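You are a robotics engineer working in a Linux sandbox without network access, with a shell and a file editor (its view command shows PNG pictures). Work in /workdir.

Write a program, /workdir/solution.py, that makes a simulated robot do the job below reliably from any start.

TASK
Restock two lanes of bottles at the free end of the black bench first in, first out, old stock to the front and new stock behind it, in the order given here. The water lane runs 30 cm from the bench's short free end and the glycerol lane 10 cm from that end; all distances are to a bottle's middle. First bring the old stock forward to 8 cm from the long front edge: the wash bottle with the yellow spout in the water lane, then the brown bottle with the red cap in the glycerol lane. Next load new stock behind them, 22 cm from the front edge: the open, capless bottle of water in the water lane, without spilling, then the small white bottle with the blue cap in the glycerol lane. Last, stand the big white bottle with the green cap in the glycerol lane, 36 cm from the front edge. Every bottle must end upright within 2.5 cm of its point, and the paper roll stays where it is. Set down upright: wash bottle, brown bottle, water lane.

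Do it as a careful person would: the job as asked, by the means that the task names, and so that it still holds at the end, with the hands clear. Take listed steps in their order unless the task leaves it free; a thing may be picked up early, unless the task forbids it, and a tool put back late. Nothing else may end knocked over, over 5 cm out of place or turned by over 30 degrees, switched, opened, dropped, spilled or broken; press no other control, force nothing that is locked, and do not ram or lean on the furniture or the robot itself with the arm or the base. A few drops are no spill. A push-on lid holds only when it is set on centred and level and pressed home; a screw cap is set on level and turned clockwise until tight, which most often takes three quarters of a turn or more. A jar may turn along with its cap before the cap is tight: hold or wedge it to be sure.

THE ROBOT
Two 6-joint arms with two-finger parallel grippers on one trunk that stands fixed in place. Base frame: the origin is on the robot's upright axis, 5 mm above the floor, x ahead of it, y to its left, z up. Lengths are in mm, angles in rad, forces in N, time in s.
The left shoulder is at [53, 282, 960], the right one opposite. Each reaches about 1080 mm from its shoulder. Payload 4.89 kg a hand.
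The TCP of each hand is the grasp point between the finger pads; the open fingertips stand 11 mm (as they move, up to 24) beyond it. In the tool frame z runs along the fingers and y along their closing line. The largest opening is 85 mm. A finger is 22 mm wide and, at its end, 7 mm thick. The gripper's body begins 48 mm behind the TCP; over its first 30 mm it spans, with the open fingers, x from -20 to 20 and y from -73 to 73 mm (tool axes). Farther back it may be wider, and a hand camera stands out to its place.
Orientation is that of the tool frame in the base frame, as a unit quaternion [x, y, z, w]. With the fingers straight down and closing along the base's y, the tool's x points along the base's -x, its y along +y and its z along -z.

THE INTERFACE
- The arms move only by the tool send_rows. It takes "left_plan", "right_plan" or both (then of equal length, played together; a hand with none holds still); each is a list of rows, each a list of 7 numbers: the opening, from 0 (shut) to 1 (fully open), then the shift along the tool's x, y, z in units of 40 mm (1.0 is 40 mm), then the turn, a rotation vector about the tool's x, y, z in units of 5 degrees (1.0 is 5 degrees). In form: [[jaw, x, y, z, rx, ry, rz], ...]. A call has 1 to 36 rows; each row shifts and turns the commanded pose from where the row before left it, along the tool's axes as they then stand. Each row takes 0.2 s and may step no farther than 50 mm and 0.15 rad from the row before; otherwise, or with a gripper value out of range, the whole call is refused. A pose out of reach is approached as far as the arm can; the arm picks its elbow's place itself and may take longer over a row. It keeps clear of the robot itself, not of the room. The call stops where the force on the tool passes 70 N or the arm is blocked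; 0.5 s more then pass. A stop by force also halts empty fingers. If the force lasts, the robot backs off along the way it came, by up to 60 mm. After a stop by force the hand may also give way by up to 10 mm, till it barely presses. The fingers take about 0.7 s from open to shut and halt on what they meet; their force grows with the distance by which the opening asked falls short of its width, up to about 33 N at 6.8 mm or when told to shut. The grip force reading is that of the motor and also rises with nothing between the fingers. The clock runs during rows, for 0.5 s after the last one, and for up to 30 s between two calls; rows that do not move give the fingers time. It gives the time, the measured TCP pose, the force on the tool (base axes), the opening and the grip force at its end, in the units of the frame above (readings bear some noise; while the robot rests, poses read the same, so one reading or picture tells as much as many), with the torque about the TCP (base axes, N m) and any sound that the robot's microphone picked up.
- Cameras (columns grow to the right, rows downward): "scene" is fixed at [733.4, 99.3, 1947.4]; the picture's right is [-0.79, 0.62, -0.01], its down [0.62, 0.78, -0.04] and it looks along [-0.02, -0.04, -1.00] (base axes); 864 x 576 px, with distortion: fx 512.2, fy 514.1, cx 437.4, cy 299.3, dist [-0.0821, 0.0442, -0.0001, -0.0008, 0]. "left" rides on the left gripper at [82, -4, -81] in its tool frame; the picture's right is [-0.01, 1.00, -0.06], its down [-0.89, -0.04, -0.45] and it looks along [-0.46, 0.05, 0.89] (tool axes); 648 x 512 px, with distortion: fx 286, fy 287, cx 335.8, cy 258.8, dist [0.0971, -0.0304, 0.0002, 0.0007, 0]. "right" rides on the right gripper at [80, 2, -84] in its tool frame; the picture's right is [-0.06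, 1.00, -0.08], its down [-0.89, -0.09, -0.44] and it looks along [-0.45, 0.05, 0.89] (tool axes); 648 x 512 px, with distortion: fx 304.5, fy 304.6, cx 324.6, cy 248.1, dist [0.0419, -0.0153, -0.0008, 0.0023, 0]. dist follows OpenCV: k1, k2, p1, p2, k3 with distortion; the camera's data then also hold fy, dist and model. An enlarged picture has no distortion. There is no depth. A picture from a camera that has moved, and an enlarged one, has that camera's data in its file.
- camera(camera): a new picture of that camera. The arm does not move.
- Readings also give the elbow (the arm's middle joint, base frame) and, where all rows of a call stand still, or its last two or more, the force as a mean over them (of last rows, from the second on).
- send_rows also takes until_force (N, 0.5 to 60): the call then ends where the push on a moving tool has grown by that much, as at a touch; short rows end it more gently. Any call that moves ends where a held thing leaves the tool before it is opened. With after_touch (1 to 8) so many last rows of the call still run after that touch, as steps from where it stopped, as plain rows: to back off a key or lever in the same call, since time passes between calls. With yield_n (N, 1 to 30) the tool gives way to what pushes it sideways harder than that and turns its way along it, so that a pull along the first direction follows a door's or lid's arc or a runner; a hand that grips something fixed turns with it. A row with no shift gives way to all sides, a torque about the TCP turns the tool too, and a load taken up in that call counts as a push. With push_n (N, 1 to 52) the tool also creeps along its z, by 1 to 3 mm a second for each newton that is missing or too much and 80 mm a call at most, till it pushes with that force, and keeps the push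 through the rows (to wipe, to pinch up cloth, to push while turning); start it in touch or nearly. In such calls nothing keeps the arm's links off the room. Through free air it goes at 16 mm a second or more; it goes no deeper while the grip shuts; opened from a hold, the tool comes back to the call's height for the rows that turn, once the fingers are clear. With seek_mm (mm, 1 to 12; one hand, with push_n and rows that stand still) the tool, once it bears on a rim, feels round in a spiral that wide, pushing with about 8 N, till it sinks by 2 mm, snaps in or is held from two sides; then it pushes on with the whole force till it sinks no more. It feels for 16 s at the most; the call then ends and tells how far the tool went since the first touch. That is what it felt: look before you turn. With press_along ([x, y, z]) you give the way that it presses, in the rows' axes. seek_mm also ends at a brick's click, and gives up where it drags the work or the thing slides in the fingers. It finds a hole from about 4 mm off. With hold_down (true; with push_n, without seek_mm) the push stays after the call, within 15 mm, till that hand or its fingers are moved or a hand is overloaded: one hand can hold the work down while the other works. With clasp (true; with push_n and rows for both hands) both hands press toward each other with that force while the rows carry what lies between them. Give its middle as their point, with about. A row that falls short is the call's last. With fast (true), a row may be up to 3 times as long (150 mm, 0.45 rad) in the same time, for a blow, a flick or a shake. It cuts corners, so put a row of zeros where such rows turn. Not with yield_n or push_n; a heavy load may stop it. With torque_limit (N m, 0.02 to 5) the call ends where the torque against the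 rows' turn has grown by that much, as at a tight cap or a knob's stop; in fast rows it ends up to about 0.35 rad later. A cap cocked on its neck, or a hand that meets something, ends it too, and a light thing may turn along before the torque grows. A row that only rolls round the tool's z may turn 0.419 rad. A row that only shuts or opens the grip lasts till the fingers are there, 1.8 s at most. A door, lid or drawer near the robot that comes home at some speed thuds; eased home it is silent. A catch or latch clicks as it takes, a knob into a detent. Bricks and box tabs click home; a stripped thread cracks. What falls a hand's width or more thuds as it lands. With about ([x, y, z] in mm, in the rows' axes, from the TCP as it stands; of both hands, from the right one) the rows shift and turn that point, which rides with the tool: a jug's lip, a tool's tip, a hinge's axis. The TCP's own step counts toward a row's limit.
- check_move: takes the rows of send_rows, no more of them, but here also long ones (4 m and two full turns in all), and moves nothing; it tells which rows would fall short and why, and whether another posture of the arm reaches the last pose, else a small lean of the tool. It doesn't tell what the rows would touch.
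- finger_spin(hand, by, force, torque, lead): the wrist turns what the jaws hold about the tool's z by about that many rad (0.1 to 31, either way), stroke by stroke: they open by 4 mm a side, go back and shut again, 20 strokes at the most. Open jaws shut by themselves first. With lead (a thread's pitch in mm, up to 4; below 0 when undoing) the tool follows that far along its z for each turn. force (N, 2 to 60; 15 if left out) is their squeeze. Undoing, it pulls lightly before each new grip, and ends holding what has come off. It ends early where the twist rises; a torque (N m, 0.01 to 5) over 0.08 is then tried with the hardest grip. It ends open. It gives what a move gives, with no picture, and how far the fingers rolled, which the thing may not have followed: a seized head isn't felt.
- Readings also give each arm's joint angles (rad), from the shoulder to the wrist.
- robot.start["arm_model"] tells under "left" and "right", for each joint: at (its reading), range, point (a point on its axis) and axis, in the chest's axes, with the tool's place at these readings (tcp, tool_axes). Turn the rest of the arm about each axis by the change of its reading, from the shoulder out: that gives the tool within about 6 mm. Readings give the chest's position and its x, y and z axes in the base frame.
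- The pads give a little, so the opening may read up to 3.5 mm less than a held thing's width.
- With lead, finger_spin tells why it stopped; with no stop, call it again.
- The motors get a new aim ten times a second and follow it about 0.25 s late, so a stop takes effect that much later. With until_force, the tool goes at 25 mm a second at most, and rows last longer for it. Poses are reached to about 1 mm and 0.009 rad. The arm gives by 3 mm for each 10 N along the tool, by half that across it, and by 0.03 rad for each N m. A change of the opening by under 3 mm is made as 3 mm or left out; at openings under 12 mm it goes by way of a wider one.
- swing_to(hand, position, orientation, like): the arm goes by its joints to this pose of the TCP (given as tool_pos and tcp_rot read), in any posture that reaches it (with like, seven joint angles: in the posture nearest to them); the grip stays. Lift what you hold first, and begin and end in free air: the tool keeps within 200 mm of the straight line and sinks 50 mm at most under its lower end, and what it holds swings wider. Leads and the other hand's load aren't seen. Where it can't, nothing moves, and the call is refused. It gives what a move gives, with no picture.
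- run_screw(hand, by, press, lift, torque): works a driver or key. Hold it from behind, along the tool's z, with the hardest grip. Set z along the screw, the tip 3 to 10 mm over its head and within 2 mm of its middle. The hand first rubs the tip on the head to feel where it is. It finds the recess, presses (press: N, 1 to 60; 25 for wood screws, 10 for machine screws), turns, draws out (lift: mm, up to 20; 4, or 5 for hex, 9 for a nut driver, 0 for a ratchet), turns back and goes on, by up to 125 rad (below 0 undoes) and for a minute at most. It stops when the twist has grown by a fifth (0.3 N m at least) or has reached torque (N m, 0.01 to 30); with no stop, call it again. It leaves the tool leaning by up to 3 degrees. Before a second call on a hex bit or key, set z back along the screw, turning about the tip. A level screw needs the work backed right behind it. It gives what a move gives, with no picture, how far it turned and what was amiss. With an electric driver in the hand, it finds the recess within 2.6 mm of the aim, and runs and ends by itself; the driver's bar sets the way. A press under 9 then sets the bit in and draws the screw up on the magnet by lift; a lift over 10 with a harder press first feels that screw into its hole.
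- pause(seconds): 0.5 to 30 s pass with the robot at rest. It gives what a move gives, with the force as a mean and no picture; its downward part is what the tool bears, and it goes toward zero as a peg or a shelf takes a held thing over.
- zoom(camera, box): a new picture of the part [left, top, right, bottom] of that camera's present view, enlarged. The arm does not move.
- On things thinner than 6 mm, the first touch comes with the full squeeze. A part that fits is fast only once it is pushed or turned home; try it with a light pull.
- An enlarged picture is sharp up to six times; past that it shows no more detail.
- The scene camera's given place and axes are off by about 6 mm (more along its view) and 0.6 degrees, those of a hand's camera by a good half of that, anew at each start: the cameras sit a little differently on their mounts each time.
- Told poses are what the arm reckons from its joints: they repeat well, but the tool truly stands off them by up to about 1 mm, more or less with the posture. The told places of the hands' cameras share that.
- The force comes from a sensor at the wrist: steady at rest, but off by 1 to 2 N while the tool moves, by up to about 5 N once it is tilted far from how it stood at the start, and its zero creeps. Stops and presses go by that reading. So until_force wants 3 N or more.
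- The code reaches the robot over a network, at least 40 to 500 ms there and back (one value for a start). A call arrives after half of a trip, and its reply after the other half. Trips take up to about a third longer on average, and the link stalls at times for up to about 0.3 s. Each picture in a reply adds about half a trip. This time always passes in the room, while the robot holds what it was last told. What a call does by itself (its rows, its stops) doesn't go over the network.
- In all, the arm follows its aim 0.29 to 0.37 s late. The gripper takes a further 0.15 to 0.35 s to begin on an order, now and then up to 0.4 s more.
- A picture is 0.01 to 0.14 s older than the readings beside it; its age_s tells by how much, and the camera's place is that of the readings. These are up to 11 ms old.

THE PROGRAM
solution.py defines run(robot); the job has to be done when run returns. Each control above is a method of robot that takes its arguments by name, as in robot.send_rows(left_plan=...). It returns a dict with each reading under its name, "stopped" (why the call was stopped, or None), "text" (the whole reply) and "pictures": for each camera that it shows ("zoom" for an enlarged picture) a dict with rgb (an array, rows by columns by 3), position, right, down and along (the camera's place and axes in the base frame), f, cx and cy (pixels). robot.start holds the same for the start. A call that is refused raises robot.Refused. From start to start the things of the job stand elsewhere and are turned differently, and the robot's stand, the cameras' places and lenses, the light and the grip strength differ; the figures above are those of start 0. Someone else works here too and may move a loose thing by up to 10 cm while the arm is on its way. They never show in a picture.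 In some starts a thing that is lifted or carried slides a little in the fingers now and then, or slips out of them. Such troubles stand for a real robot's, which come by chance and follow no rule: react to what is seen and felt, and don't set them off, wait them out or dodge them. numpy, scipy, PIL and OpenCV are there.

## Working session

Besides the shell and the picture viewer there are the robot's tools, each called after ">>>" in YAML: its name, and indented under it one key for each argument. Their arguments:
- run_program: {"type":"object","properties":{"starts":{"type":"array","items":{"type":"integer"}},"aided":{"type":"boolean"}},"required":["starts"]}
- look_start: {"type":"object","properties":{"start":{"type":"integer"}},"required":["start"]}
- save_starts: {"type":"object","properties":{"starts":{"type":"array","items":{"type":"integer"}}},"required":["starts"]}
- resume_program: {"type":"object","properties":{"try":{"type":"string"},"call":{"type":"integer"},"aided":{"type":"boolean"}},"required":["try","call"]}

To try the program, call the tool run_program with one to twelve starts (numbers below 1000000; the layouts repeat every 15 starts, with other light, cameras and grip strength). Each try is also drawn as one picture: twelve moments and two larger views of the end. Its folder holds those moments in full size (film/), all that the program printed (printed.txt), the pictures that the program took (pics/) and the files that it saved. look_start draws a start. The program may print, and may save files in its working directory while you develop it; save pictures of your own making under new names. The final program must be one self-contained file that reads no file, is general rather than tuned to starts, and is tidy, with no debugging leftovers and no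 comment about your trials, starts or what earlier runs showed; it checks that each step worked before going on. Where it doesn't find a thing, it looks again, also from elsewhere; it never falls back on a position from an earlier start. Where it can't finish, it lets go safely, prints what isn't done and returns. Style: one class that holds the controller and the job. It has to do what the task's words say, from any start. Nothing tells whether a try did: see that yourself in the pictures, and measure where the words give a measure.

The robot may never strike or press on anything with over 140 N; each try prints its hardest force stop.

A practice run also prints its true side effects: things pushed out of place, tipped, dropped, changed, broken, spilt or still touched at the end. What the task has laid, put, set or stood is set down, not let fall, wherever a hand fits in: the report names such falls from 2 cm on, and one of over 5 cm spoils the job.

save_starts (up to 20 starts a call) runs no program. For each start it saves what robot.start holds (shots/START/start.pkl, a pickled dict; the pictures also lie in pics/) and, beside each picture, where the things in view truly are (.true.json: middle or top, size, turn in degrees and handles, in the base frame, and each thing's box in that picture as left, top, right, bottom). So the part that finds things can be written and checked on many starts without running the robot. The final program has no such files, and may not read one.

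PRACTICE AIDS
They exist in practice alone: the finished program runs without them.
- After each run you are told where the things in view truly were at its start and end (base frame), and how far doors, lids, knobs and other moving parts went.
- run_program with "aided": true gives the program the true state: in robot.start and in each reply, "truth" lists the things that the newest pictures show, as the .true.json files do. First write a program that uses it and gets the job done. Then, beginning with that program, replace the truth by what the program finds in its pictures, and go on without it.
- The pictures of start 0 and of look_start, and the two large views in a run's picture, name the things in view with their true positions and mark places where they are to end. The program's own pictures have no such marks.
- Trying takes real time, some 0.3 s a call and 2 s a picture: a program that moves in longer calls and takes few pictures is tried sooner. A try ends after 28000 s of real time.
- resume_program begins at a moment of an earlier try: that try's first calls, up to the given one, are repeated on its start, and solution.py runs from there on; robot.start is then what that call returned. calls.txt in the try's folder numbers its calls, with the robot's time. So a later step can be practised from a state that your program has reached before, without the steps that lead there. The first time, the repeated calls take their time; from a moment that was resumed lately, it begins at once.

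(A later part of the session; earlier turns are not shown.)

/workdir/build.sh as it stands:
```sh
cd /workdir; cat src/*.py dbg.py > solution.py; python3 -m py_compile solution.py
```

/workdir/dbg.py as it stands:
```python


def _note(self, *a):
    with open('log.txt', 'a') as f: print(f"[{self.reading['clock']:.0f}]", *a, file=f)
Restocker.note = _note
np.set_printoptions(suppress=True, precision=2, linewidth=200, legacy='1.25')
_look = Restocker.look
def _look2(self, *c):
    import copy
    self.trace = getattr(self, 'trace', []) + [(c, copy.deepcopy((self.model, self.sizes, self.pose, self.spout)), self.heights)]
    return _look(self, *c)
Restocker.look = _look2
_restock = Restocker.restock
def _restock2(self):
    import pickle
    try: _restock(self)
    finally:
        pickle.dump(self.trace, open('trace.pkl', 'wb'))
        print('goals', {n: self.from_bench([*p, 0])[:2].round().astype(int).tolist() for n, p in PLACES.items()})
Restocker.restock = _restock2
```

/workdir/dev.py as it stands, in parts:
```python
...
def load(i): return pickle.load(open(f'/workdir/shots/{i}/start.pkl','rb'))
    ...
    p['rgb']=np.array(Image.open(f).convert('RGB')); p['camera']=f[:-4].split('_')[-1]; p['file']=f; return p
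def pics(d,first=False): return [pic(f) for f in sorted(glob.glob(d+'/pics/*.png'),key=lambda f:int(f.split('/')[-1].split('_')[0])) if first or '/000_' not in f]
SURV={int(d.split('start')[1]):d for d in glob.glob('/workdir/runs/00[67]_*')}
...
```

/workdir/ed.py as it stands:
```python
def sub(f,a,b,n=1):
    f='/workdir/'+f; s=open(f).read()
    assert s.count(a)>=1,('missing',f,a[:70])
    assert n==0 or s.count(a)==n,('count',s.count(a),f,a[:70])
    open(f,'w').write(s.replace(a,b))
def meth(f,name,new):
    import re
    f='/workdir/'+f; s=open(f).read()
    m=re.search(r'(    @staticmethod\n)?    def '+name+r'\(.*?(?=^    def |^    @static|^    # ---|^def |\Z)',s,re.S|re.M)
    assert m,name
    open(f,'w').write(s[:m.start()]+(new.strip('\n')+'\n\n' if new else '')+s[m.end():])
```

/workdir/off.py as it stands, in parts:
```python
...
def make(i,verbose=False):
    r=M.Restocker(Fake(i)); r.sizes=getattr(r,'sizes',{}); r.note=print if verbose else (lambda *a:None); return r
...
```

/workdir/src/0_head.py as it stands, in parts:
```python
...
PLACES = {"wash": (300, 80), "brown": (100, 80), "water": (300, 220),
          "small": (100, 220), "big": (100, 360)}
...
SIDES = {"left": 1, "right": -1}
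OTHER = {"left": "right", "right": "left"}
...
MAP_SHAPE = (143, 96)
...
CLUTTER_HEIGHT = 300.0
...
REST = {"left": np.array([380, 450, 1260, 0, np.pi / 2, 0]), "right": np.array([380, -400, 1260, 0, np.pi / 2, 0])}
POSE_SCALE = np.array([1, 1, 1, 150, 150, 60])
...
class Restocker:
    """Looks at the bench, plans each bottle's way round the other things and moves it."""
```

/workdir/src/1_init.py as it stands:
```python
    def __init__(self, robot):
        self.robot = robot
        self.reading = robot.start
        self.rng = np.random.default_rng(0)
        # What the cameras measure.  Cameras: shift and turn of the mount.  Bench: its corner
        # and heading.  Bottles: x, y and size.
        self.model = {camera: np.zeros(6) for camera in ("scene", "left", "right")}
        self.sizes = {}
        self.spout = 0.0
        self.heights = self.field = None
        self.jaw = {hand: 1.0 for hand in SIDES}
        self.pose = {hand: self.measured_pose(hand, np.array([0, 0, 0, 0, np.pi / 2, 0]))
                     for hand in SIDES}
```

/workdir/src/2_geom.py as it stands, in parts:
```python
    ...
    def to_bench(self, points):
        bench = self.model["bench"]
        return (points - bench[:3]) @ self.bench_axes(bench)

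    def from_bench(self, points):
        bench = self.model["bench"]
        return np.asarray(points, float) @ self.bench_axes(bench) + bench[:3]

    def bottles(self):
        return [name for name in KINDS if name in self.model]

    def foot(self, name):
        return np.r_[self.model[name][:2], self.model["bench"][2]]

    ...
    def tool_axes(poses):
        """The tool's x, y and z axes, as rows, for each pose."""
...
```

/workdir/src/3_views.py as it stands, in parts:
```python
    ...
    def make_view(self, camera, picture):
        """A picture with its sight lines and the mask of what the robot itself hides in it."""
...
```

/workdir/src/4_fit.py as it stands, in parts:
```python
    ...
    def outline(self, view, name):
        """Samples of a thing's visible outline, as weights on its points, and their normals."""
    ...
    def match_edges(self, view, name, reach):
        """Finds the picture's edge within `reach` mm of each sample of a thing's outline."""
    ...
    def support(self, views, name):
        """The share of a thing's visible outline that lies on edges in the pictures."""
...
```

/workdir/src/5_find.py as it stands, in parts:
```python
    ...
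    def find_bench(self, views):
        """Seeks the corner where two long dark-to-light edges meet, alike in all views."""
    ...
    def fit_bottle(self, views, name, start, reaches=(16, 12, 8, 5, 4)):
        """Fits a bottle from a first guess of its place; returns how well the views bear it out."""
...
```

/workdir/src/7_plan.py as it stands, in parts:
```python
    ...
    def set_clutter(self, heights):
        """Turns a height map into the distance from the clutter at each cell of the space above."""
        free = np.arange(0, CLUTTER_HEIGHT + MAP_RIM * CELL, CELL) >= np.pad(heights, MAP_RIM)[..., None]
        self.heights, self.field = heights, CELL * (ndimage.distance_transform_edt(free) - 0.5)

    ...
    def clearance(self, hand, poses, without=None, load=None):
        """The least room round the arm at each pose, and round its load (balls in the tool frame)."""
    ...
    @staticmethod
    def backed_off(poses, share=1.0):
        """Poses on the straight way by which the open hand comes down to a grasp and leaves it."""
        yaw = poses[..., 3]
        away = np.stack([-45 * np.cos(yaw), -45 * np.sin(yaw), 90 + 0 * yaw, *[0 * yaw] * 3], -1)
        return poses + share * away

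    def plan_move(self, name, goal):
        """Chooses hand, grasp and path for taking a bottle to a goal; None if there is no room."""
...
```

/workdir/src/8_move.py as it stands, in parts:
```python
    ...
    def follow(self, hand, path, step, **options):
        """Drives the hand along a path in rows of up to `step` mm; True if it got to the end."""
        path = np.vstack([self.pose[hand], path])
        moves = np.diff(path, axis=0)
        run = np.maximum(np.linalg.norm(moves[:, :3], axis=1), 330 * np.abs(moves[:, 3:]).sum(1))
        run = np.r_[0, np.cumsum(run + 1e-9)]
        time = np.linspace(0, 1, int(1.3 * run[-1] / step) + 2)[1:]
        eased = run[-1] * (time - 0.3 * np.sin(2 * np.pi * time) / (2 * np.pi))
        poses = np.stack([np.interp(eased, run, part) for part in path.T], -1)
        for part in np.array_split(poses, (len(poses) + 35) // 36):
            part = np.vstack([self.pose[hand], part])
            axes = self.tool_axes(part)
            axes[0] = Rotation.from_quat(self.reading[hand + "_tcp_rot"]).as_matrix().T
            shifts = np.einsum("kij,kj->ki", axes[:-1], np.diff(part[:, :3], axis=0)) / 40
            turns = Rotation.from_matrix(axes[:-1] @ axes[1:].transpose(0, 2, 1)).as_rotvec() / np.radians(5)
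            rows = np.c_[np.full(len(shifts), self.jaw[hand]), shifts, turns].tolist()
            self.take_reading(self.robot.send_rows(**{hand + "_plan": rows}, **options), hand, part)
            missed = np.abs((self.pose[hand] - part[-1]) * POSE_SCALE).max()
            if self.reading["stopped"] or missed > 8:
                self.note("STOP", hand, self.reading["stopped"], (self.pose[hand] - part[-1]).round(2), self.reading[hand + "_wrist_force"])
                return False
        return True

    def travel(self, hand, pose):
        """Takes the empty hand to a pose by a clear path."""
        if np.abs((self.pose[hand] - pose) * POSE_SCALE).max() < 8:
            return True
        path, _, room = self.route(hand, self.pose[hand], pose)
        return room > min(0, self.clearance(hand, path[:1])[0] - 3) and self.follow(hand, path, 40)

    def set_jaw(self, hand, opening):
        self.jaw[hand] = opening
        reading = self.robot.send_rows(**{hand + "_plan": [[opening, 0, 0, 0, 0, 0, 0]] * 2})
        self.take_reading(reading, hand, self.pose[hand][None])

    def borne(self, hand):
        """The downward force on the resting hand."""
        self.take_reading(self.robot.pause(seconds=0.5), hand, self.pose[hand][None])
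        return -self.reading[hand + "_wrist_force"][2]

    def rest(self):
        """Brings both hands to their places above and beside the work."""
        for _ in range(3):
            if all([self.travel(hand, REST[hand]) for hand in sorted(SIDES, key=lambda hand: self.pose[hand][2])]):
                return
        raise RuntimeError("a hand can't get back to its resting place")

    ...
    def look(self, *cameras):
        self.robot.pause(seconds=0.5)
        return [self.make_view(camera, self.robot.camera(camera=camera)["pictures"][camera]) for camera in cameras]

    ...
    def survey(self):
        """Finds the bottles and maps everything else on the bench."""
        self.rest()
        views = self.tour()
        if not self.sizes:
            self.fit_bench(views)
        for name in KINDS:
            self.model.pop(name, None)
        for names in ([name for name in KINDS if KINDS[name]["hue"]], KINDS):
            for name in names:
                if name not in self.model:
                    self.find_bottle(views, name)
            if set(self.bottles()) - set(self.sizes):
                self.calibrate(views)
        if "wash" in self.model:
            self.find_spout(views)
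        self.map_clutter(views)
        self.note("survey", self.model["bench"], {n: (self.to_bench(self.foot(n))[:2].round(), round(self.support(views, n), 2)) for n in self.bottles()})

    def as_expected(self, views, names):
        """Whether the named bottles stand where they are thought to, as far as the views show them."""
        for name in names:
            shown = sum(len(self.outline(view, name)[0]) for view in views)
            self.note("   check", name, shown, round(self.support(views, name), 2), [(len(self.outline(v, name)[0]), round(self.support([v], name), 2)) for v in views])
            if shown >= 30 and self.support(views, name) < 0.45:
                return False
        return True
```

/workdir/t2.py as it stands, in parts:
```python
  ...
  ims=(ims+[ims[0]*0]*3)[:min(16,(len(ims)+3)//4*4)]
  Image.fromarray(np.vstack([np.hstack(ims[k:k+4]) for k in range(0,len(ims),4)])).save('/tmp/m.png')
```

>>> run_program:
  starts: [60,69,63]

```text
start 60: the program ran to its end; ended at 389 s after 211 calls; force stops 0; side effects: none; picture: runs/010_start60/film.png
truly, at the start (base frame, mm): wash bottle middle [937.0, 242.0, 978.0], turned -150.0 degrees; wash worktop top [1071.0, 370.0, 875.0], turned -128.0 degrees; glycerol bottle middle [681.0, -185.0, 970.0], turned 31.0 degrees; water bottle middle [752.0, 327.0, 965.0], turned 99.0 degrees; glycerol bottle middle [794.0, 9.0, 950.0], turned -99.0 degrees; glycerol bottle middle [917.0, 100.0, 995.0], turned 57.0 degrees
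truly, at the end (base frame, mm): wash bottle middle [611.0, 212.0, 978.0], turned -144.0 degrees; wash worktop top [1071.0, 370.0, 875.0], turned -128.0 degrees; glycerol bottle middle [474.0, 47.0, 970.0], turned 33.0 degrees; water bottle middle [707.0, 115.0, 965.0], turned 97.0 degrees; glycerol bottle middle [585.0, -40.0, 950.0], turned -89.0 degrees; glycerol bottle middle [692.0, -128.0, 995.0], turned 49.0 degrees
goals {'wash': [597, 203], 'brown': [473, 46], 'water': [707, 116], 'small': [583, -41], 'big': [693, -127]}

start 69: the program ran to its end; ended at 1492 s after 689 calls; force stops 0; side effects: none; picture: runs/010_start69/film.png
truly, at the start (base frame, mm): wash bottle middle [1049.0, -33.0, 987.0], turned -124.0 degrees; wash worktop top [1086.0, 209.0, 881.0], turned -132.0 degrees; glycerol bottle middle [814.0, -448.0, 976.0], turned -118.0 degrees; water bottle middle [815.0, 65.0, 971.0], turned -69.0 degrees; glycerol bottle middle [854.0, -290.0, 956.0], turned 65.0 degrees; glycerol bottle middle [991.0, -203.0, 1001.0], turned 143.0 degrees
truly, at the end (base frame, mm): wash bottle middle [610.0, 85.0, 987.0], turned -116.0 degrees; wash worktop top [1086.0, 209.0, 881.0], turned -132.0 degrees; glycerol bottle middle [469.0, -77.0, 976.0], turned -79.0 degrees; water bottle middle [708.0, -21.0, 971.0], turned -71.0 degrees; glycerol bottle middle [574.0, -171.0, 956.0], turned 89.0 degrees; glycerol bottle middle [677.0, -264.0, 1001.0], turned 149.0 degrees
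goals {'wash': [603, 72], 'brown': [470, -77], 'water': [707, -22], 'small': [574, -171], 'big': [678, -264]}

start 63: the program ran to its end; ended at 368 s after 214 calls; force stops 0; side effects: none; picture: runs/010_start63/film.png
truly, at the start (base frame, mm): wash bottle middle [989.0, -7.0, 984.0], turned -150.0 degrees; wash worktop top [1105.0, 151.0, 875.0], turned -136.0 degrees; glycerol bottle middle [713.0, -343.0, 970.0], turned 175.0 degrees; water bottle middle [856.0, 34.0, 965.0], turned 17.0 degrees; glycerol bottle middle [792.0, -218.0, 950.0], turned 141.0 degrees; glycerol bottle middle [918.0, -150.0, 995.0], turned -17.0 degrees; specimen jar middle [779.0, 196.0, 942.0], turned -46.0 degrees
truly, at the end (base frame, mm): wash bottle middle [629.0, 58.0, 984.0], turned -151.0 degrees; wash worktop top [1105.0, 151.0, 875.0], turned -136.0 degrees; glycerol bottle middle [470.0, -85.0, 970.0], turned 174.0 degrees; water bottle middle [712.0, -48.0, 965.0], turned 16.0 degrees; glycerol bottle middle [568.0, -189.0, 950.0], turned 150.0 degrees; glycerol bottle middle [666.0, -289.0, 995.0], turned -19.0 degrees
goals {'wash': [617, 51], 'brown': [472, -87], 'water': [714, -50], 'small': [569, -188], 'big': [666, -289]}
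```

```bash
cd /workdir; ls runs/010_start60; cut -c1-170 runs/010_start60/log.txt | head -60; echo; grep -v carry runs/010_start69/log.txt | awk '!/check/ || $5<0.6' | cut -c1-150
```

```text
calls.txt
film
film.png
log.txt
pics
printed.txt
solution.py
trace.pkl
[114] cand wash [522. 314.   0.] 0.79 0.72
[114] cand brown [ 42. 386.   0.] 0.79 0.84
[114] cand small [266. 354.   0.] 0.77 0.82
[114] cand big [418. 394.   0.] 0.72 0.77
[114] cand water [490. 122.   0.] 0.77 0.91
[114] survey [348.66  16.68 874.82   0.9 ] {'wash': (array([526., 317.]), 0.92), 'brown': (array([ 47., 386.]), 0.86), 'small': (array([268., 355.]), 0.98), 'big': (array
[114] PLAN wash left [ 918.89  236.29 1040.58   -0.56    1.08    0.  ] 0.14 27 1.0
[133]    check wash 72 0.83 [(0, 0.0), (11, 0.52), (61, 0.8)]
[133]    check brown 73 0.73 [(64, 0.77), (0, 0.0), (9, 0.21)]
[133]    check small 140 0.89 [(62, 0.86), (15, 0.52), (63, 0.81)]
[133]    check big 94 0.9 [(61, 0.86), (0, 0.0), (33, 0.77)]
[133]    check water 3 0.0 [(0, 0.0), (0, 0.0), (3, 0.0)]
[139]    check wash 61 0.79 [(61, 0.79)]
[147] weight 4.2 44.5 [0.14, -0.11, 0.07]
[152]   carry 4.8 44.5 [-0.8, -0.6, -5.1] [0.09, -0.11, 0.04]
[155]   carry 4.4 44.5 [-0.9, -0.3, -4.7] [0.06, -0.11, 0.03]
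[159]   carry 4.3 44.5 [-1.0, -0.8, -4.6] [0.13, -0.13, 0.07]
[163]   carry 4.1 44.5 [-0.6, -0.9, -4.4] [0.15, -0.06, 0.07]
[166]   carry 3.9 44.5 [-0.6, -0.8, -4.2] [0.14, -0.05, 0.06]
[169] STOP left stopped in row 10 (left hand): the force on the tool changed by as much as was asked; the commanded pose now lies on the row's line, as far along as the t
[169] down 0.0
[178] placed wash 0.9 [0.4 0.7 0. ] [300.4  80.8   0. ]
[178]    check wash 155 0.9 [(61, 0.85), (62, 0.81), (25, 0.69), (7, 0.41)]
[178]    check brown 170 0.86 [(60, 0.7), (64, 0.81), (46, 0.8), (0, 0.0)]
[178]    check small 149 0.92 [(64, 0.86), (62, 0.86), (8, 0.44), (15, 0.52)]
[178]    check big 136 0.86 [(66, 0.74), (70, 0.88), (0, 0.0), (0, 0.0)]
[178]    check water 160 0.84 [(50, 0.6), (59, 0.8), (51, 0.84), (0, 0.0)]
[178] PLAN brown left [ 677.37 -182.18 1068.33   -0.77    1.08    0.  ] 0.04 63 0.0
[188]    check wash 69 0.82 [(62, 0.81), (7, 0.41), (0, 0.0)]
[188]    check brown 100 0.82 [(36, 0.67), (0, 0.0), (64, 0.8)]
[188]    check small 128 0.9 [(62, 0.85), (15, 0.52), (51, 0.82)]
[188]    check big 70 0.88 [(70, 0.88), (0, 0.0), (0, 0.0)]
[188]    check water 59 0.8 [(59, 0.8), (0, 0.0), (0, 0.0)]
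[193]    check brown 63 0.82 [(63, 0.82)]
[201] weight 5.699999999999999 35.3 [0.08, -0.18, 0.06]
[205]   carry 4.8 35.3 [-1.1, -0.6, -4.7] [0.13, -0.12, 0.08]
[209]   carry 5.2 35.3 [-1.2, -0.9, -5.1] [0.16, -0.15, 0.09]
[212]   carry 5.1 35.3 [-1.2, -1.1, -5.0] [0.17, -0.15, 0.11]
[216]   carry 5.0 35.3 [-1.2, -0.5, -4.9] [0.11, -0.13, 0.07]
[219] STOP left stopped in row 10 (left hand): the force on the tool changed by as much as was asked; the commanded pose now lies on the row's line, as far along as the t
[219] down 0.10000000000013642
[229] placed brown 0.84 [0.2 0.8 0. ] [101.4  79.8   0. ]
[229]    check wash 153 0.88 [(61, 0.82), (62, 0.79), (25, 0.69), (5, 0.0)]
[229]    check brown 215 0.84 [(63, 0.78), (64, 0.74), (64, 0.76), (24, 0.62)]
[229]    check small 116 0.9 [(31, 0.76), (62, 0.86), (8, 0.44), (15, 0.52)]
[229]    check big 119 0.9 [(49, 0.78), (70, 0.88), (0, 0.0), (0, 0.0)]
[229]    check water 119 0.88 [(9, 0.37), (59, 0.8), (51, 0.84), (0, 0.0)]
[229] PLAN water left [ 747.69  327.45 1059.95   -0.13    1.08    0.  ] 0.06 46 0.0
[238]    check wash 76 0.78 [(35, 0.69), (5, 0.0), (36, 0.7)]
[238]    check brown 88 0.76 [(64, 0.73), (24, 0.59), (0, 0.0)]
[238]    check small 140 0.91 [(62, 0.86), (15, 0.52), (63, 0.85)]
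[238]    check big 100 0.9 [(70, 0.88), (0, 0.0), (30, 0.72)]
[238]    check water 96 0.88 [(46, 0.77), (0, 0.0), (50, 0.83)]
[243]    check water 41 0.76 [(41, 0.76)]
[251] weight 5.5 46.5 [0.1, -0.09, 0.02]
[254]   carry 5.2 46.5 [-0.8, -0.4, -5.3] [0.08, -0.09, 0.02]
[258]   carry 5.1 46.5 [-0.7, -0.8, -5.2] [0.12, -0.07, 0.04]
[262]   carry 5.5 46.5 [0.2, -0.6, -5.6] [0.1, 0.01, 0.03]
[266]   carry 5.4 46.5 [-0.4, -0.4, -5.5] [0.07, -0.05, 0.01]
[269]   carry 5.3 46.5 [-0.6, -0.7, -5.4] [0.12, -0.07, 0.04]

[125] cand wash [506. 490.   0.] 0.81 0.88
[125] cand brown [ 50. 586.   0.] 0.69 0.75
[125] cand small [194. 506.   0.] 0.72 0.86
[125] cand big [354. 554.   0.] 0.75 0.91
[125] cand water [434. 242.   0.] 0.87 0.93
[125] survey [343.25 -98.21 880.85   0.84] {'wash': (array([505., 483.]), 0.92), 'brown': (array([ 53., 584.]), 0.88), 'small': (array([198., 508.]), 
[125] PLAN wash right [1032.57  -49.69 1045.7     0.58    0.61    0.  ] 1.36 5 26.0
[162]    check brown 0 0.0 [(0, 0.0), (0, 0.0), (0, 0.0)]
[162]    check small 10 0.5 [(10, 0.5), (0, 0.0), (0, 0.0)]
[162]    check big 0 0.0 [(0, 0.0), (0, 0.0), (0, 0.0)]
[178] weight 5.2 39.6 [0.04, 0.16, 0.14]
[218] STOP right stopped in row 10 (right hand): the force on the tool changed by as much as was asked; the commanded pose now lies on the row's line,
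[218] down 1.3999999999998636
[232] placed wash 0.91 [-0.5 -0.5  0. ] [299.8  79.5   0. ]
[232] PLAN brown right [ 804.48 -442.59 1067.87   -0.6     0.35    0.  ] 0.19 39 0.0
[250]    check brown 47 0.3 [(47, 0.3)]
[381] cand wash [298.  82.   0.] 0.81 0.78
[381] cand brown [ 50. 586.   0.] 0.61 0.82
[381] cand small [194. 506.   0.] 0.75 0.96
[381] cand big [354. 554.   0.] 0.72 0.98
[381] cand water [434. 242.   0.] 0.82 0.92
[381] survey [343.25 -98.21 880.85   0.84] {'wash': (array([300.,  80.]), 0.78), 'brown': (array([ 53., 585.]), 0.82), 'small': (array([198., 508.]), 
[381] PLAN brown right [ 804.54 -442.72 1067.87   -0.6     0.35    0.  ] 0.19 39 0.0
[401]    check brown 47 0.32 [(47, 0.32)]
[530] cand wash [298.  82.   0.] 0.78 0.83
[530] cand brown [ 58. 578.   0.] 0.67 0.86
[530] cand small [202. 514.   0.] 0.75 0.96
[530] cand big [354. 554.   0.] 0.76 0.98
[530] cand water [434. 242.   0.] 0.87 0.96
[530] survey [343.25 -98.21 880.85   0.84] {'wash': (array([300.,  80.]), 0.83), 'brown': (array([ 53., 585.]), 0.87), 'small': (array([198., 508.]), 
[530] PLAN brown right [ 804.9  -442.74 1067.87   -0.6     0.35    0.  ] 0.19 38 0.0
[550]    check brown 47 0.32 [(47, 0.32)]
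[681] cand wash [298.  82.   0.] 0.8 0.8
[681] cand brown [ 50. 586.   0.] 0.72 0.84
[681] cand small [202. 506.   0.] 0.75 0.97
[681] cand big [354. 554.   0.] 0.75 0.97
[681] cand water [434. 242.   0.] 0.85 0.93
[681] survey [343.25 -98.21 880.85   0.84] {'wash': (array([300.,  80.]), 0.8), 'brown': (array([ 53., 585.]), 0.84), 'small': (array([198., 508.]), 0
[681] PLAN brown right [ 804.52 -442.71 1067.87   -0.6     0.35    0.  ] 0.19 39 0.0
[701]    check brown 47 0.26 [(47, 0.26)]
[821] cand wash [298.  82.   0.] 0.77 0.79
[821] cand brown [ 50. 586.   0.] 0.71 0.81
[821] cand small [194. 506.   0.] 0.74 0.96
[821] cand big [354. 554.   0.] 0.76 0.97
[821] cand water [434. 242.   0.] 0.86 0.93
[821] survey [343.25 -98.21 880.85   0.84] {'wash': (array([300.,  80.]), 0.79), 'brown': (array([ 53., 584.]), 0.82), 'small': (array([198., 508.]), 
[821] PLAN brown right [ 804.35 -442.33 1067.87   -0.6     0.35    0.  ] 0.19 39 0.0
[842]    check brown 47 0.28 [(47, 0.28)]
[966] cand wash [298.  82.   0.] 0.79 0.83
[966] cand brown [ 58. 578.   0.] 0.71 0.84
[966] cand small [194. 506.   0.] 0.75 0.98
[966] cand big [354. 554.   0.] 0.76 0.97
[966] cand water [434. 242.   0.] 0.87 0.95
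[966] survey [343.25 -98.21 880.85   0.84] {'wash': (array([300.,  80.]), 0.83), 'brown': (array([ 53., 585.]), 0.84), 'small': (array([198., 508.]), 
[966] PLAN brown right [ 804.58 -442.61 1067.87   -0.6     0.35    0.  ] 0.19 39 0.0
[987]    check brown 47 0.37 [(47, 0.37)]
[1108] cand wash [298.  82.   0.] 0.78 0.77
[1108] cand brown [ 50. 586.   0.] 0.71 0.81
[1108] cand small [194. 506.   0.] 0.74 0.96
[1108] cand big [354. 554.   0.] 0.76 0.98
[1108] cand water [434. 242.   0.] 0.86 0.92
[1108] survey [343.25 -98.21 880.85   0.84] {'wash': (array([300.,  80.]), 0.77), 'brown': (array([ 53., 584.]), 0.81), 'small': (array([198., 508.]),
[1108] PLAN brown right [ 804.52 -442.5  1067.87   -0.6     0.35    0.  ] 0.19 39 0.0
[1129]    check brown 47 0.3 [(47, 0.3)]
[1257] cand wash [298.  82.   0.] 0.79 0.82
[1257] cand brown [ 58. 578.   0.] 0.7 0.85
[1257] cand small [202. 506.   0.] 0.74 0.96
[1257] cand big [354. 554.   0.] 0.75 0.98
[1257] cand water [434. 242.   0.] 0.85 0.95
[1257] survey [343.25 -98.21 880.85   0.84] {'wash': (array([300.,  80.]), 0.82), 'brown': (array([ 53., 584.]), 0.86), 'small': (array([198., 508.]),
[1257] PLAN brown right [ 804.56 -442.43 1067.87   -0.6     0.35    0.  ] 0.19 39 0.0
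[1278]    check brown 47 0.49 [(47, 0.49)]
[1287] weight 5.0 35.2 [0.17, 0.28, 0.08]
[1316] STOP right stopped in row 9 (right hand): the force on the tool changed by as much as was asked; the commanded pose now lies on the row's line,
[1316] down 0.20000000000004547
[1328] placed brown 0.86 [-1.3  0.1  0. ] [99.6 78.3  0. ]
[1328] PLAN water right [ 810.66   62.61 1065.17    0.57    1.08    0.  ] 0.02 61 0.0
[1353] weight 6.1 46.8 [0.17, 0.22, 0.13]
[1364] STOP right stopped in row 10 (right hand): the force on the tool changed by as much as was asked; the commanded pose now lies on the row's line
[1364] down 0.09999999999990905
[1376] placed water 0.88 [-0.4  0.3  0. ] [299.6 219.2   0. ]
[1376] PLAN small right [ 849.49 -287.68 1035.31   -0.47    1.08    0.  ] 0.09 43 0.0
[1400] weight 2.8000000000000003 35.6 [0.12, 0.13, 0.02]
[1419] STOP right stopped in row 10 (right hand): the force on the tool changed by as much as was asked; the commanded pose now lies on the row's line
[1419] down -0.20000000000004547
[1429] placed small 0.93 [ 0.1 -0.2  0. ] [ 99.6 219.5   0. ]
[1429] PLAN big right [ 984.47 -204.28 1123.99    0.23    0.91    0.  ] 0.06 46 0.0
[1457] weight 11.2 35.2 [0.15, 0.25, 0.15]
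[1478] STOP right stopped in row 6 (right hand): the force on the tool changed by as much as was asked; the commanded pose now lies on the row's line,
[1478] down 10.200000000000045
[1489] placed big 0.93 [-2.3 -0.3  0. ] [ 99.2 359.    0. ]
```

View /workdir/runs/010_start69/film.png

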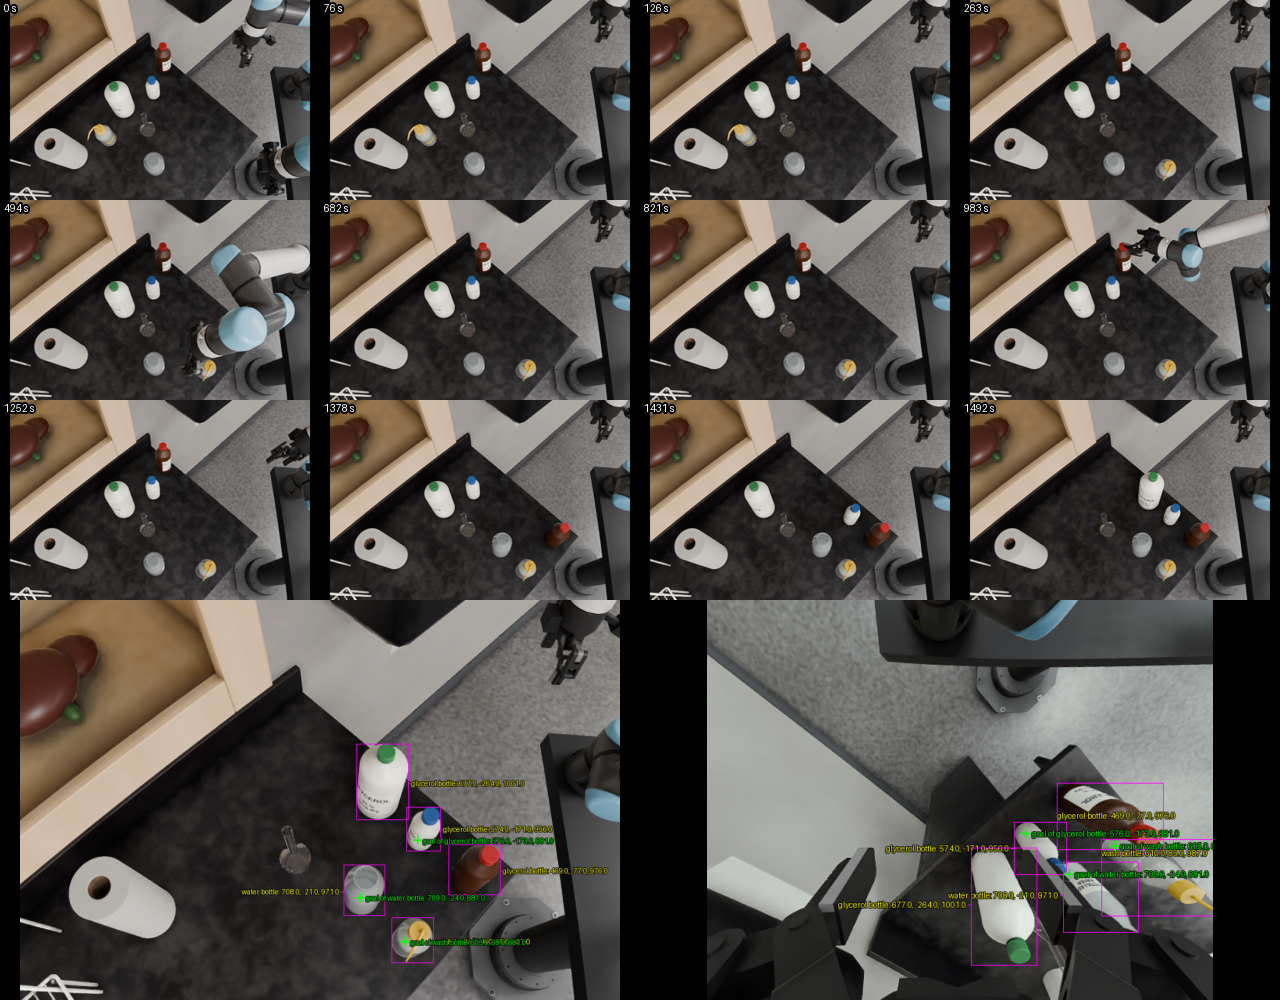

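```bash
cd /workdir && for d in runs/010_*; do echo $d $(ls $d/pics/*.png | wc -l) $(ls -l --time-style=full-iso -tr $d/pics/*.png | sed -n '1p;$p' | awk '{print substr($7,1,8)}'); done; tail -22 runs/010_start69/log.txt | cut -c1-330; grep -h "down\|weight" runs/010_start6[03]/log.txt | cut -c1-40 | tr '\n' ' '; head -5 runs/010_start60/calls.txt | cut -c1-200
cat > rep.py <<'E'
from off import *
def replay(d):
    i=int(d.split('start')[1]);tr=pickle.load(open(d+'/trace.pkl','rb'))
    F=[f for f in sorted(glob.glob(d+'/pics/*.png'),key=lambda f:int(f.split('/')[-1].split('_')[0])) if '/000_' not in f]
    out=[];k=0
    for c,st,h in tr: out.append((F[k:k+len(c)],st,h));k+=len(c)
    return make(i%60),out
def at(r,e):
    import copy
    r.model,r.sizes,r.pose,r.spout=copy.deepcopy(e[1]);r.heights=e[2]
    return [r.make_view(p['camera'],p) for p in map(pic,e[0])]
def over(r,v,names=None,size=(648,512)):
    im=(255*(v['colour'].clip(0,255)/255)**.75).astype(np.uint8);im[~v['open'],0]=120
    for k in names or r.bottles():
        m=r.match_edges(v,k,4)
        if m:
            for p,f,s,sc in zip(m['pixels'],m['found'],m['shift'],m['scale']): cv2.circle(im,tuple(np.rint(p).astype(int).tolist()),2,(0,255,0) if f and abs(s)<max(1.2,1.8*sc) else (255,0,255),-1)
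    cv2.putText(im,v['file'].split('start')[1],(3,15),0,.5,(255,255,0))
    return cv2.resize(im,size,interpolation=cv2.INTER_AREA)
def save(ims,c=3):
    ims=ims+[ims[0]*0]*(-len(ims)%c);Image.fromarray(np.vstack([np.hstack(ims[k:k+c]) for k in range(0,len(ims),c)])).save('/tmp/m.png')
E
python3 - <<'E'
from rep import *
ims=[]
r,T=replay('runs/010_start69')
for k in (17,18,21,22): ims.append(over(r,at(r,T[k])[-1],size=(486,384)))
r,T=replay('runs/010_start60')
for k in (17,18,25,26): ims.append(over(r,at(r,T[k])[-1],size=(486,384)))
save(ims,4)
E
```

```text
runs/010_start60 60 00:00:00 00:00:00
runs/010_start63 60 00:00:00 00:00:00
runs/010_start69 207 00:00:00 00:00:00
[1429]    check water 106 0.84 [(32, 0.69), (53, 0.78), (10, 0.45), (11, 0.52)]
[1429] PLAN big right [ 984.47 -204.28 1123.99    0.23    0.91    0.  ] 0.06 46 0.0
[1441]    check wash 98 0.86 [(63, 0.79), (35, 0.78), (0, 0.0)]
[1441]    check brown 64 0.85 [(64, 0.85), (0, 0.0), (0, 0.0)]
[1441]    check small 62 0.86 [(62, 0.86), (0, 0.0), (0, 0.0)]
[1441]    check big 114 0.9 [(48, 0.83), (0, 0.0), (66, 0.84)]
[1441]    check water 63 0.79 [(53, 0.78), (10, 0.45), (0, 0.0)]
[1447]    check big 62 0.79 [(62, 0.79)]
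[1457] weight 11.2 35.2 [0.15, 0.25, 0.15]
[1461]   carry 10.7 35.2 [2.6, -1.6, -10.1] [0.18, 0.35, 0.13]
[1465]   carry 10.1 35.2 [1.9, -1.5, -9.5] [0.17, 0.35, 0.12]
[1469]   carry 10.0 35.2 [2.2, -1.5, -9.4] [0.16, 0.37, 0.16]
[1472]   carry 9.7 35.2 [2.2, -1.2, -9.1] [0.12, 0.38, 0.13]
[1476]   carry 11.1 35.2 [2.5, -2.0, -10.5] [0.23, 0.29, 0.2]
[1478] STOP right stopped in row 6 (right hand): the force on the tool changed by as much as was asked; the commanded pose now lies on the row's line, as far along as the tool got [-0.4 -0.2 17.2 -0.  -0.  -0. ] [1.5, -2.0, -6.1]
[1478] down 10.200000000000045
[1489] placed big 0.93 [-2.3 -0.3  0. ] [ 99.2 359.    0. ]
[1489]    check wash 184 0.86 [(34, 0.7), (63, 0.79), (35, 0.78), (52, 0.69)]
[1489]    check brown 128 0.86 [(0, 0.0), (64, 0.84), (0, 0.0), (64, 0.76)]
[1489]    check small 121 0.92 [(38, 0.79), (62, 0.86), (0, 0.0), (21, 0.68)]
[1489]    check big 170 0.93 [(66, 0.87), (66, 0.86), (0, 0.0), (38, 0.75)]
[1489]    check water 124 0.79 [(50, 0.62), (53, 0.78), (10, 0.45), (11, 0.52)]
[147] weight 4.2 44.5 [0.14, -0.11, 0.07 [169] down 0.0 [201] weight 5.699999999999999 35.3 [0.0 [219] down 0.10000000000013642 [251] weight 5.5 46.5 [0.1, -0.09, 0.02] [272] down 0.09999999999990905 [306] weight 3.9000000000000004 35.6 [-0 [320] down 0.0 [355] weight 12.0 35.3 [0.08, -0.11, 0.0 [373] down 0.40000000000009095 [146] weight 2.8 43.9 [0.11, -0.16, -0.0 [173] down -0.5 [206] weight 7.7 34.8 [0.2, 0.08, 0.05] [225] down -0.10000000000013642 [257] weight 5.9 46.8 [0.05, -0.15, -0.0 [269] down 0.5 [299] weight 5.1 35.2 [0.24, -0.05, 0.12 [312] down -0.10000000000013642 [340] weight 16.4 35.2 [0.2, -0.07, 0.09 [357] down -0.6000000000001364 1 1.3 s send_rows
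2 3.0 s send_rows
3 6.0 s send_rows
4 8.5 s send_rows
5 12.0 s send_rows
```

View /tmp/m.png

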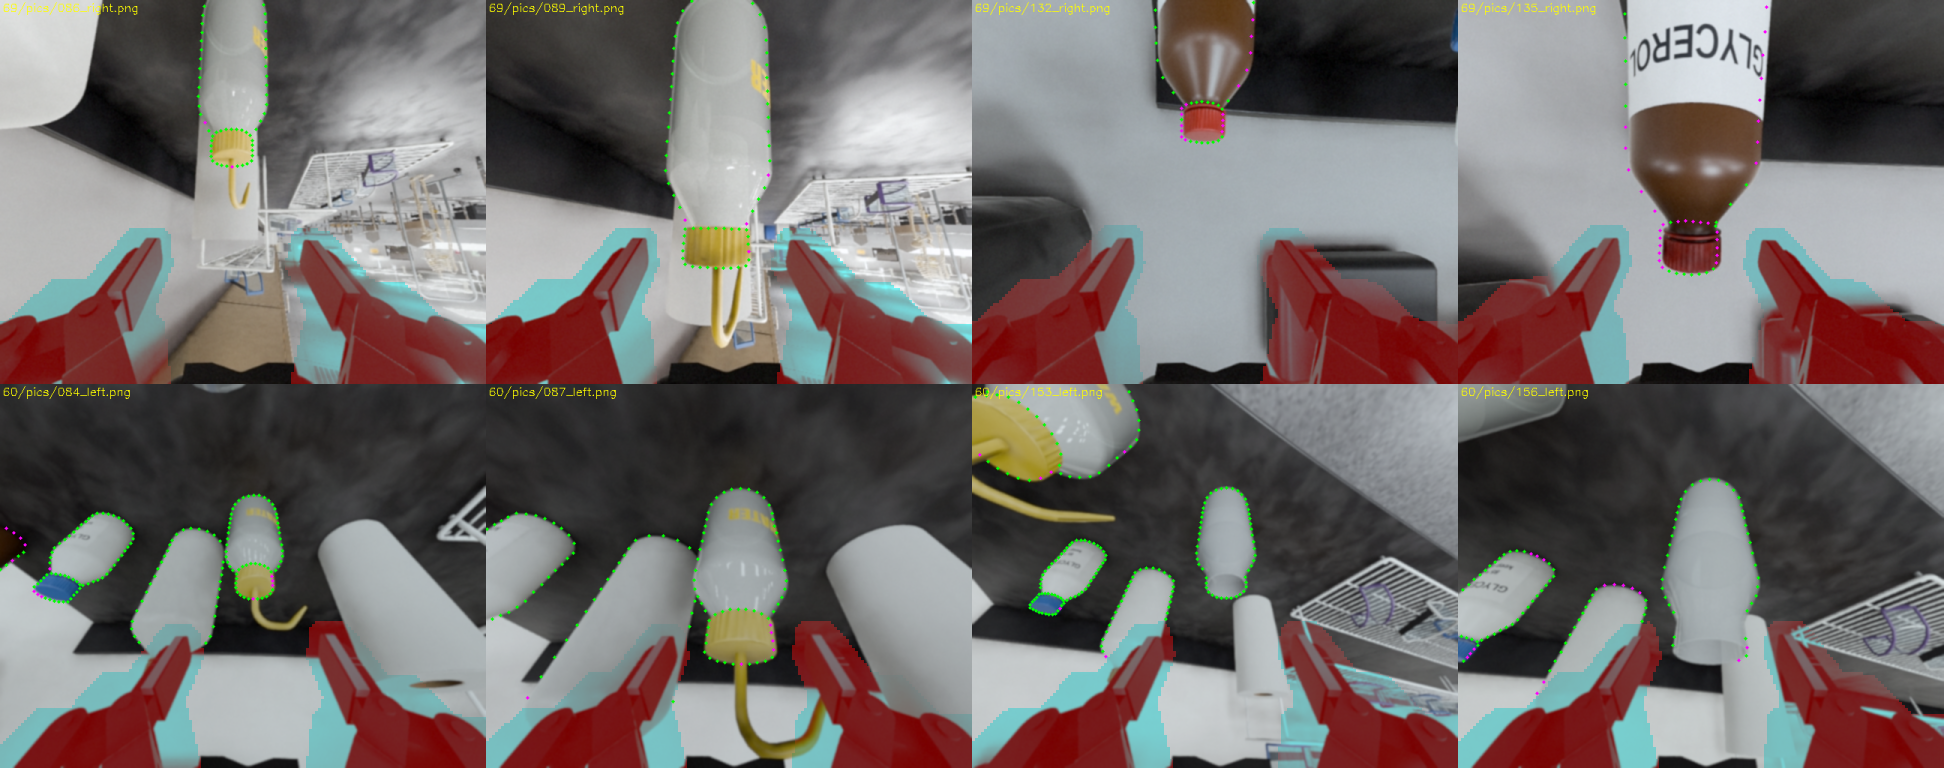

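```bash
cd /workdir && python3 - <<'E'
from ed import *
meth('src/8_move.py','as_expected','''
    def as_expected(self, views, names, refine=None):
        """Whether the bottles stand where they are thought to, as far as the views show them.

        The bottle `refine` takes its place from these views.
        """
        for name in names:
            if sum(len(self.outline(view, name)[0]) for view in views) < 30:
                continue
            before, old_support = self.model[name], self.support(views, name)
            new_support = self.fit_bottle(views, name, before, (10, 7, 5, 4))
            shift = np.linalg.norm((self.model[name] - before)[:2])
            confirmed = new_support > self.least_support and shift < 8
            self.note("   check", name, round(old_support, 2), round(new_support, 2), round(shift, 1), [len(self.outline(v, name)[0]) for v in views])
            if not (confirmed and name == refine):
                self.model[name] = before
            if not confirmed and old_support < self.least_support:
                return False
        return True
''')
sub('src/1_init.py','''        self.spout = 0.0
''','''        self.spout = 0.0
        self.least_support = 0.45
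''')
sub('src/7_plan.py','''    def backed_off(poses, share=1.0):''','''    def backed_off(poses, share=1.0, back=45):''')
sub('src/7_plan.py','''[-45 * np.cos(yaw), -45 * np.sin(yaw),''','''[-back * np.cos(yaw), -back * np.sin(yaw),''')
E
cat > src/9_job.py <<'E'
    # ------------------------------------------------------------------ handling a bottle

    def holds(self, hand, name):
        return abs(self.reading[hand + "_finger_gap"] - 2 * self.sizes[name][2]) < 8

    def carry(self, hand, name, path, empty):
        """Carries the gripped bottle along the path for as long as it hangs freely in the fingers."""
        if not (self.follow(hand, path[:1], 5) and self.holds(hand, name)):
            return
        weight = self.borne(hand) - empty
        length = np.linalg.norm(np.diff(path * POSE_SCALE, axis=0), axis=1).sum()
        self.note("weight", round(weight, 1), self.reading[hand + "_finger_gap"], self.reading[hand + "_torque"])
        for stretch in np.array_split(path, int(length / 80) + 1):
            if not (self.follow(hand, stretch, 14) and self.holds(hand, name)
                    and self.borne(hand) - empty > 0.5 * weight):
                self.note("ABORT", self.reading[hand + "_finger_gap"], self.reading[hand + "_wrist_force"], empty)
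                break
            self.note("  carry", self.reading[hand + "_finger_gap"], self.reading[hand + "_wrist_force"], self.reading[hand + "_torque"])
        # Halted above other things, it goes back to where the bottle can be set down.
        reached = np.linalg.norm((path - self.pose[hand]) * POSE_SCALE, axis=1).argmin()
        low = np.flatnonzero(path[:reached + 1, 2] < path[0, 2] + 35)[-1]
        if low < reached and self.holds(hand, name):
            self.follow(hand, path[low:reached][::-1], 14)

    def shift_bottle(self, hand, name, path):
        """Grips the bottle between the fingers, carries it and lowers it till the bench bears it."""
        empty = self.borne(hand)
        self.set_jaw(hand, 0.0)
        if not self.holds(hand, name):
            self.note("MISSED", self.reading[hand + "_finger_gap"])
            return False
        taken = self.pose[hand]
        offset = self.tool_axes(taken) @ (self.foot(name) - taken[:3]) * [1, 0, 1]
        try:
            self.carry(hand, name, path, empty)
        finally:
            if self.holds(hand, name):
                self.follow(hand, np.r_[self.pose[hand][:2], taken[2] - 7, self.pose[hand][3:]], 3, until_force=6)
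                self.note("down", round(self.pose[hand][2] - taken[2], 1))
            self.model[name][:2] = (self.pose[hand][:3] + offset @ self.tool_axes(self.pose[hand]))[:2]
            if name == "wash":
                self.spout += self.pose[hand][3] - taken[3]
            self.set_jaw(hand, 1.0)
        return True

    def withdraw(self, hand, name):
        """Lifts the open hand off a bottle."""
        ends = np.array([self.backed_off(self.pose[hand], back=back) for back in (45, 20, 0, 70)])
        rooms = self.clearance(hand, np.linspace(self.pose[hand], ends, 8), name).min(0)
        self.follow(hand, ends[np.minimum(rooms, 5).argmax()], 14)

    def move_bottle(self, name, plan):
        """Carries out a plan; False if things turn out not to stand as they were seen."""
        hand, grasp, path = plan["hand"], plan["grasp"], plan["path"]
        self.note("PLAN", name, hand, grasp.round(2), round(plan["cost"], 2), round(plan["room"]), np.ptp(plan["path"][:, 2]).round())
        planned = self.foot(name)
        if not (self.travel(hand, self.backed_off(grasp))
                and self.as_expected(self.look("scene", OTHER[hand], hand), self.bottles(), name)):
            return False
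        correction = np.r_[self.foot(name) - planned, 0, 0, 0]
        moved = (self.follow(hand, self.backed_off(grasp + correction, np.array([[0.7], [0]])), 14)
                 and self.as_expected(self.look(hand), [name])
                 and self.shift_bottle(hand, name, path + np.linspace(correction, 0, len(path))))
        self.withdraw(hand, name)
        if not moved:
            return False
        views = self.look(hand)
        self.rest()
        views += self.look("scene", *SIDES)
        ok = self.as_expected(views, self.bottles(), name)
        self.note("placed", name, ok, self.to_bench(self.foot(name)).round(1))
        return ok

    # ------------------------------------------------------------------ the job

    def goal(self, name):
        """Where a bottle's foot belongs.  With its spout, the wash bottle's middle is off its axis."""
        offset = 6 * np.array([np.cos(self.spout), np.sin(self.spout), 0]) if name == "wash" else 0
        return self.from_bench([*PLACES[name], 0]) - offset

    def in_place(self, name):
        return name in self.model and np.linalg.norm(self.foot(name) - self.goal(name)) < 13

    def locate_bench(self):
        """Raises the hands and finds the bench's corner roughly."""
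        views = [self.make_view(camera, picture) for camera, picture in self.robot.start["pictures"].items()]
        for hand, pose in self.pose.items():
            self.follow(hand, np.r_[pose[:2], REST[hand][2], pose[3:]], 30)
        self.find_bench(views)
        self.set_clutter(np.full(MAP_SHAPE, CLUTTER_HEIGHT))

    def restock(self):
        self.locate_bench()
        self.survey()
        goes = dict.fromkeys(PLACES, 0)
        while not all(map(self.in_place, PLACES)):
            name = next(name for name in PLACES if not self.in_place(name))
            if goes[name] == 5:
                raise RuntimeError("no")
            self.least_support = 0.45 - 0.05 * goes[name]
            goes[name] += 1
            plan = name in self.model and self.plan_move(name, self.goal(name))
            if not (plan and self.move_bottle(name, plan)):
                self.survey()


def run(robot):
    Restocker(robot).restock()
E
sed -i 's/self.note("STOP", hand, self.reading\["stopped"\],/options or self.note("STOP", hand, self.reading["stopped"],/; s/self.note("survey", self.model\["bench"\], {n: (self.to_bench(self.foot(n))\[:2\].round(), round(self.support(views, n), 2)) for n in self.bottles()})/self.note("survey", *[f"{n} {self.to_bench(self.foot(n))[:2].round()} {self.support(views, n):.2f}" for n in self.bottles()])/' src/8_move.py
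sh build.sh
```

```text
(no output)
```

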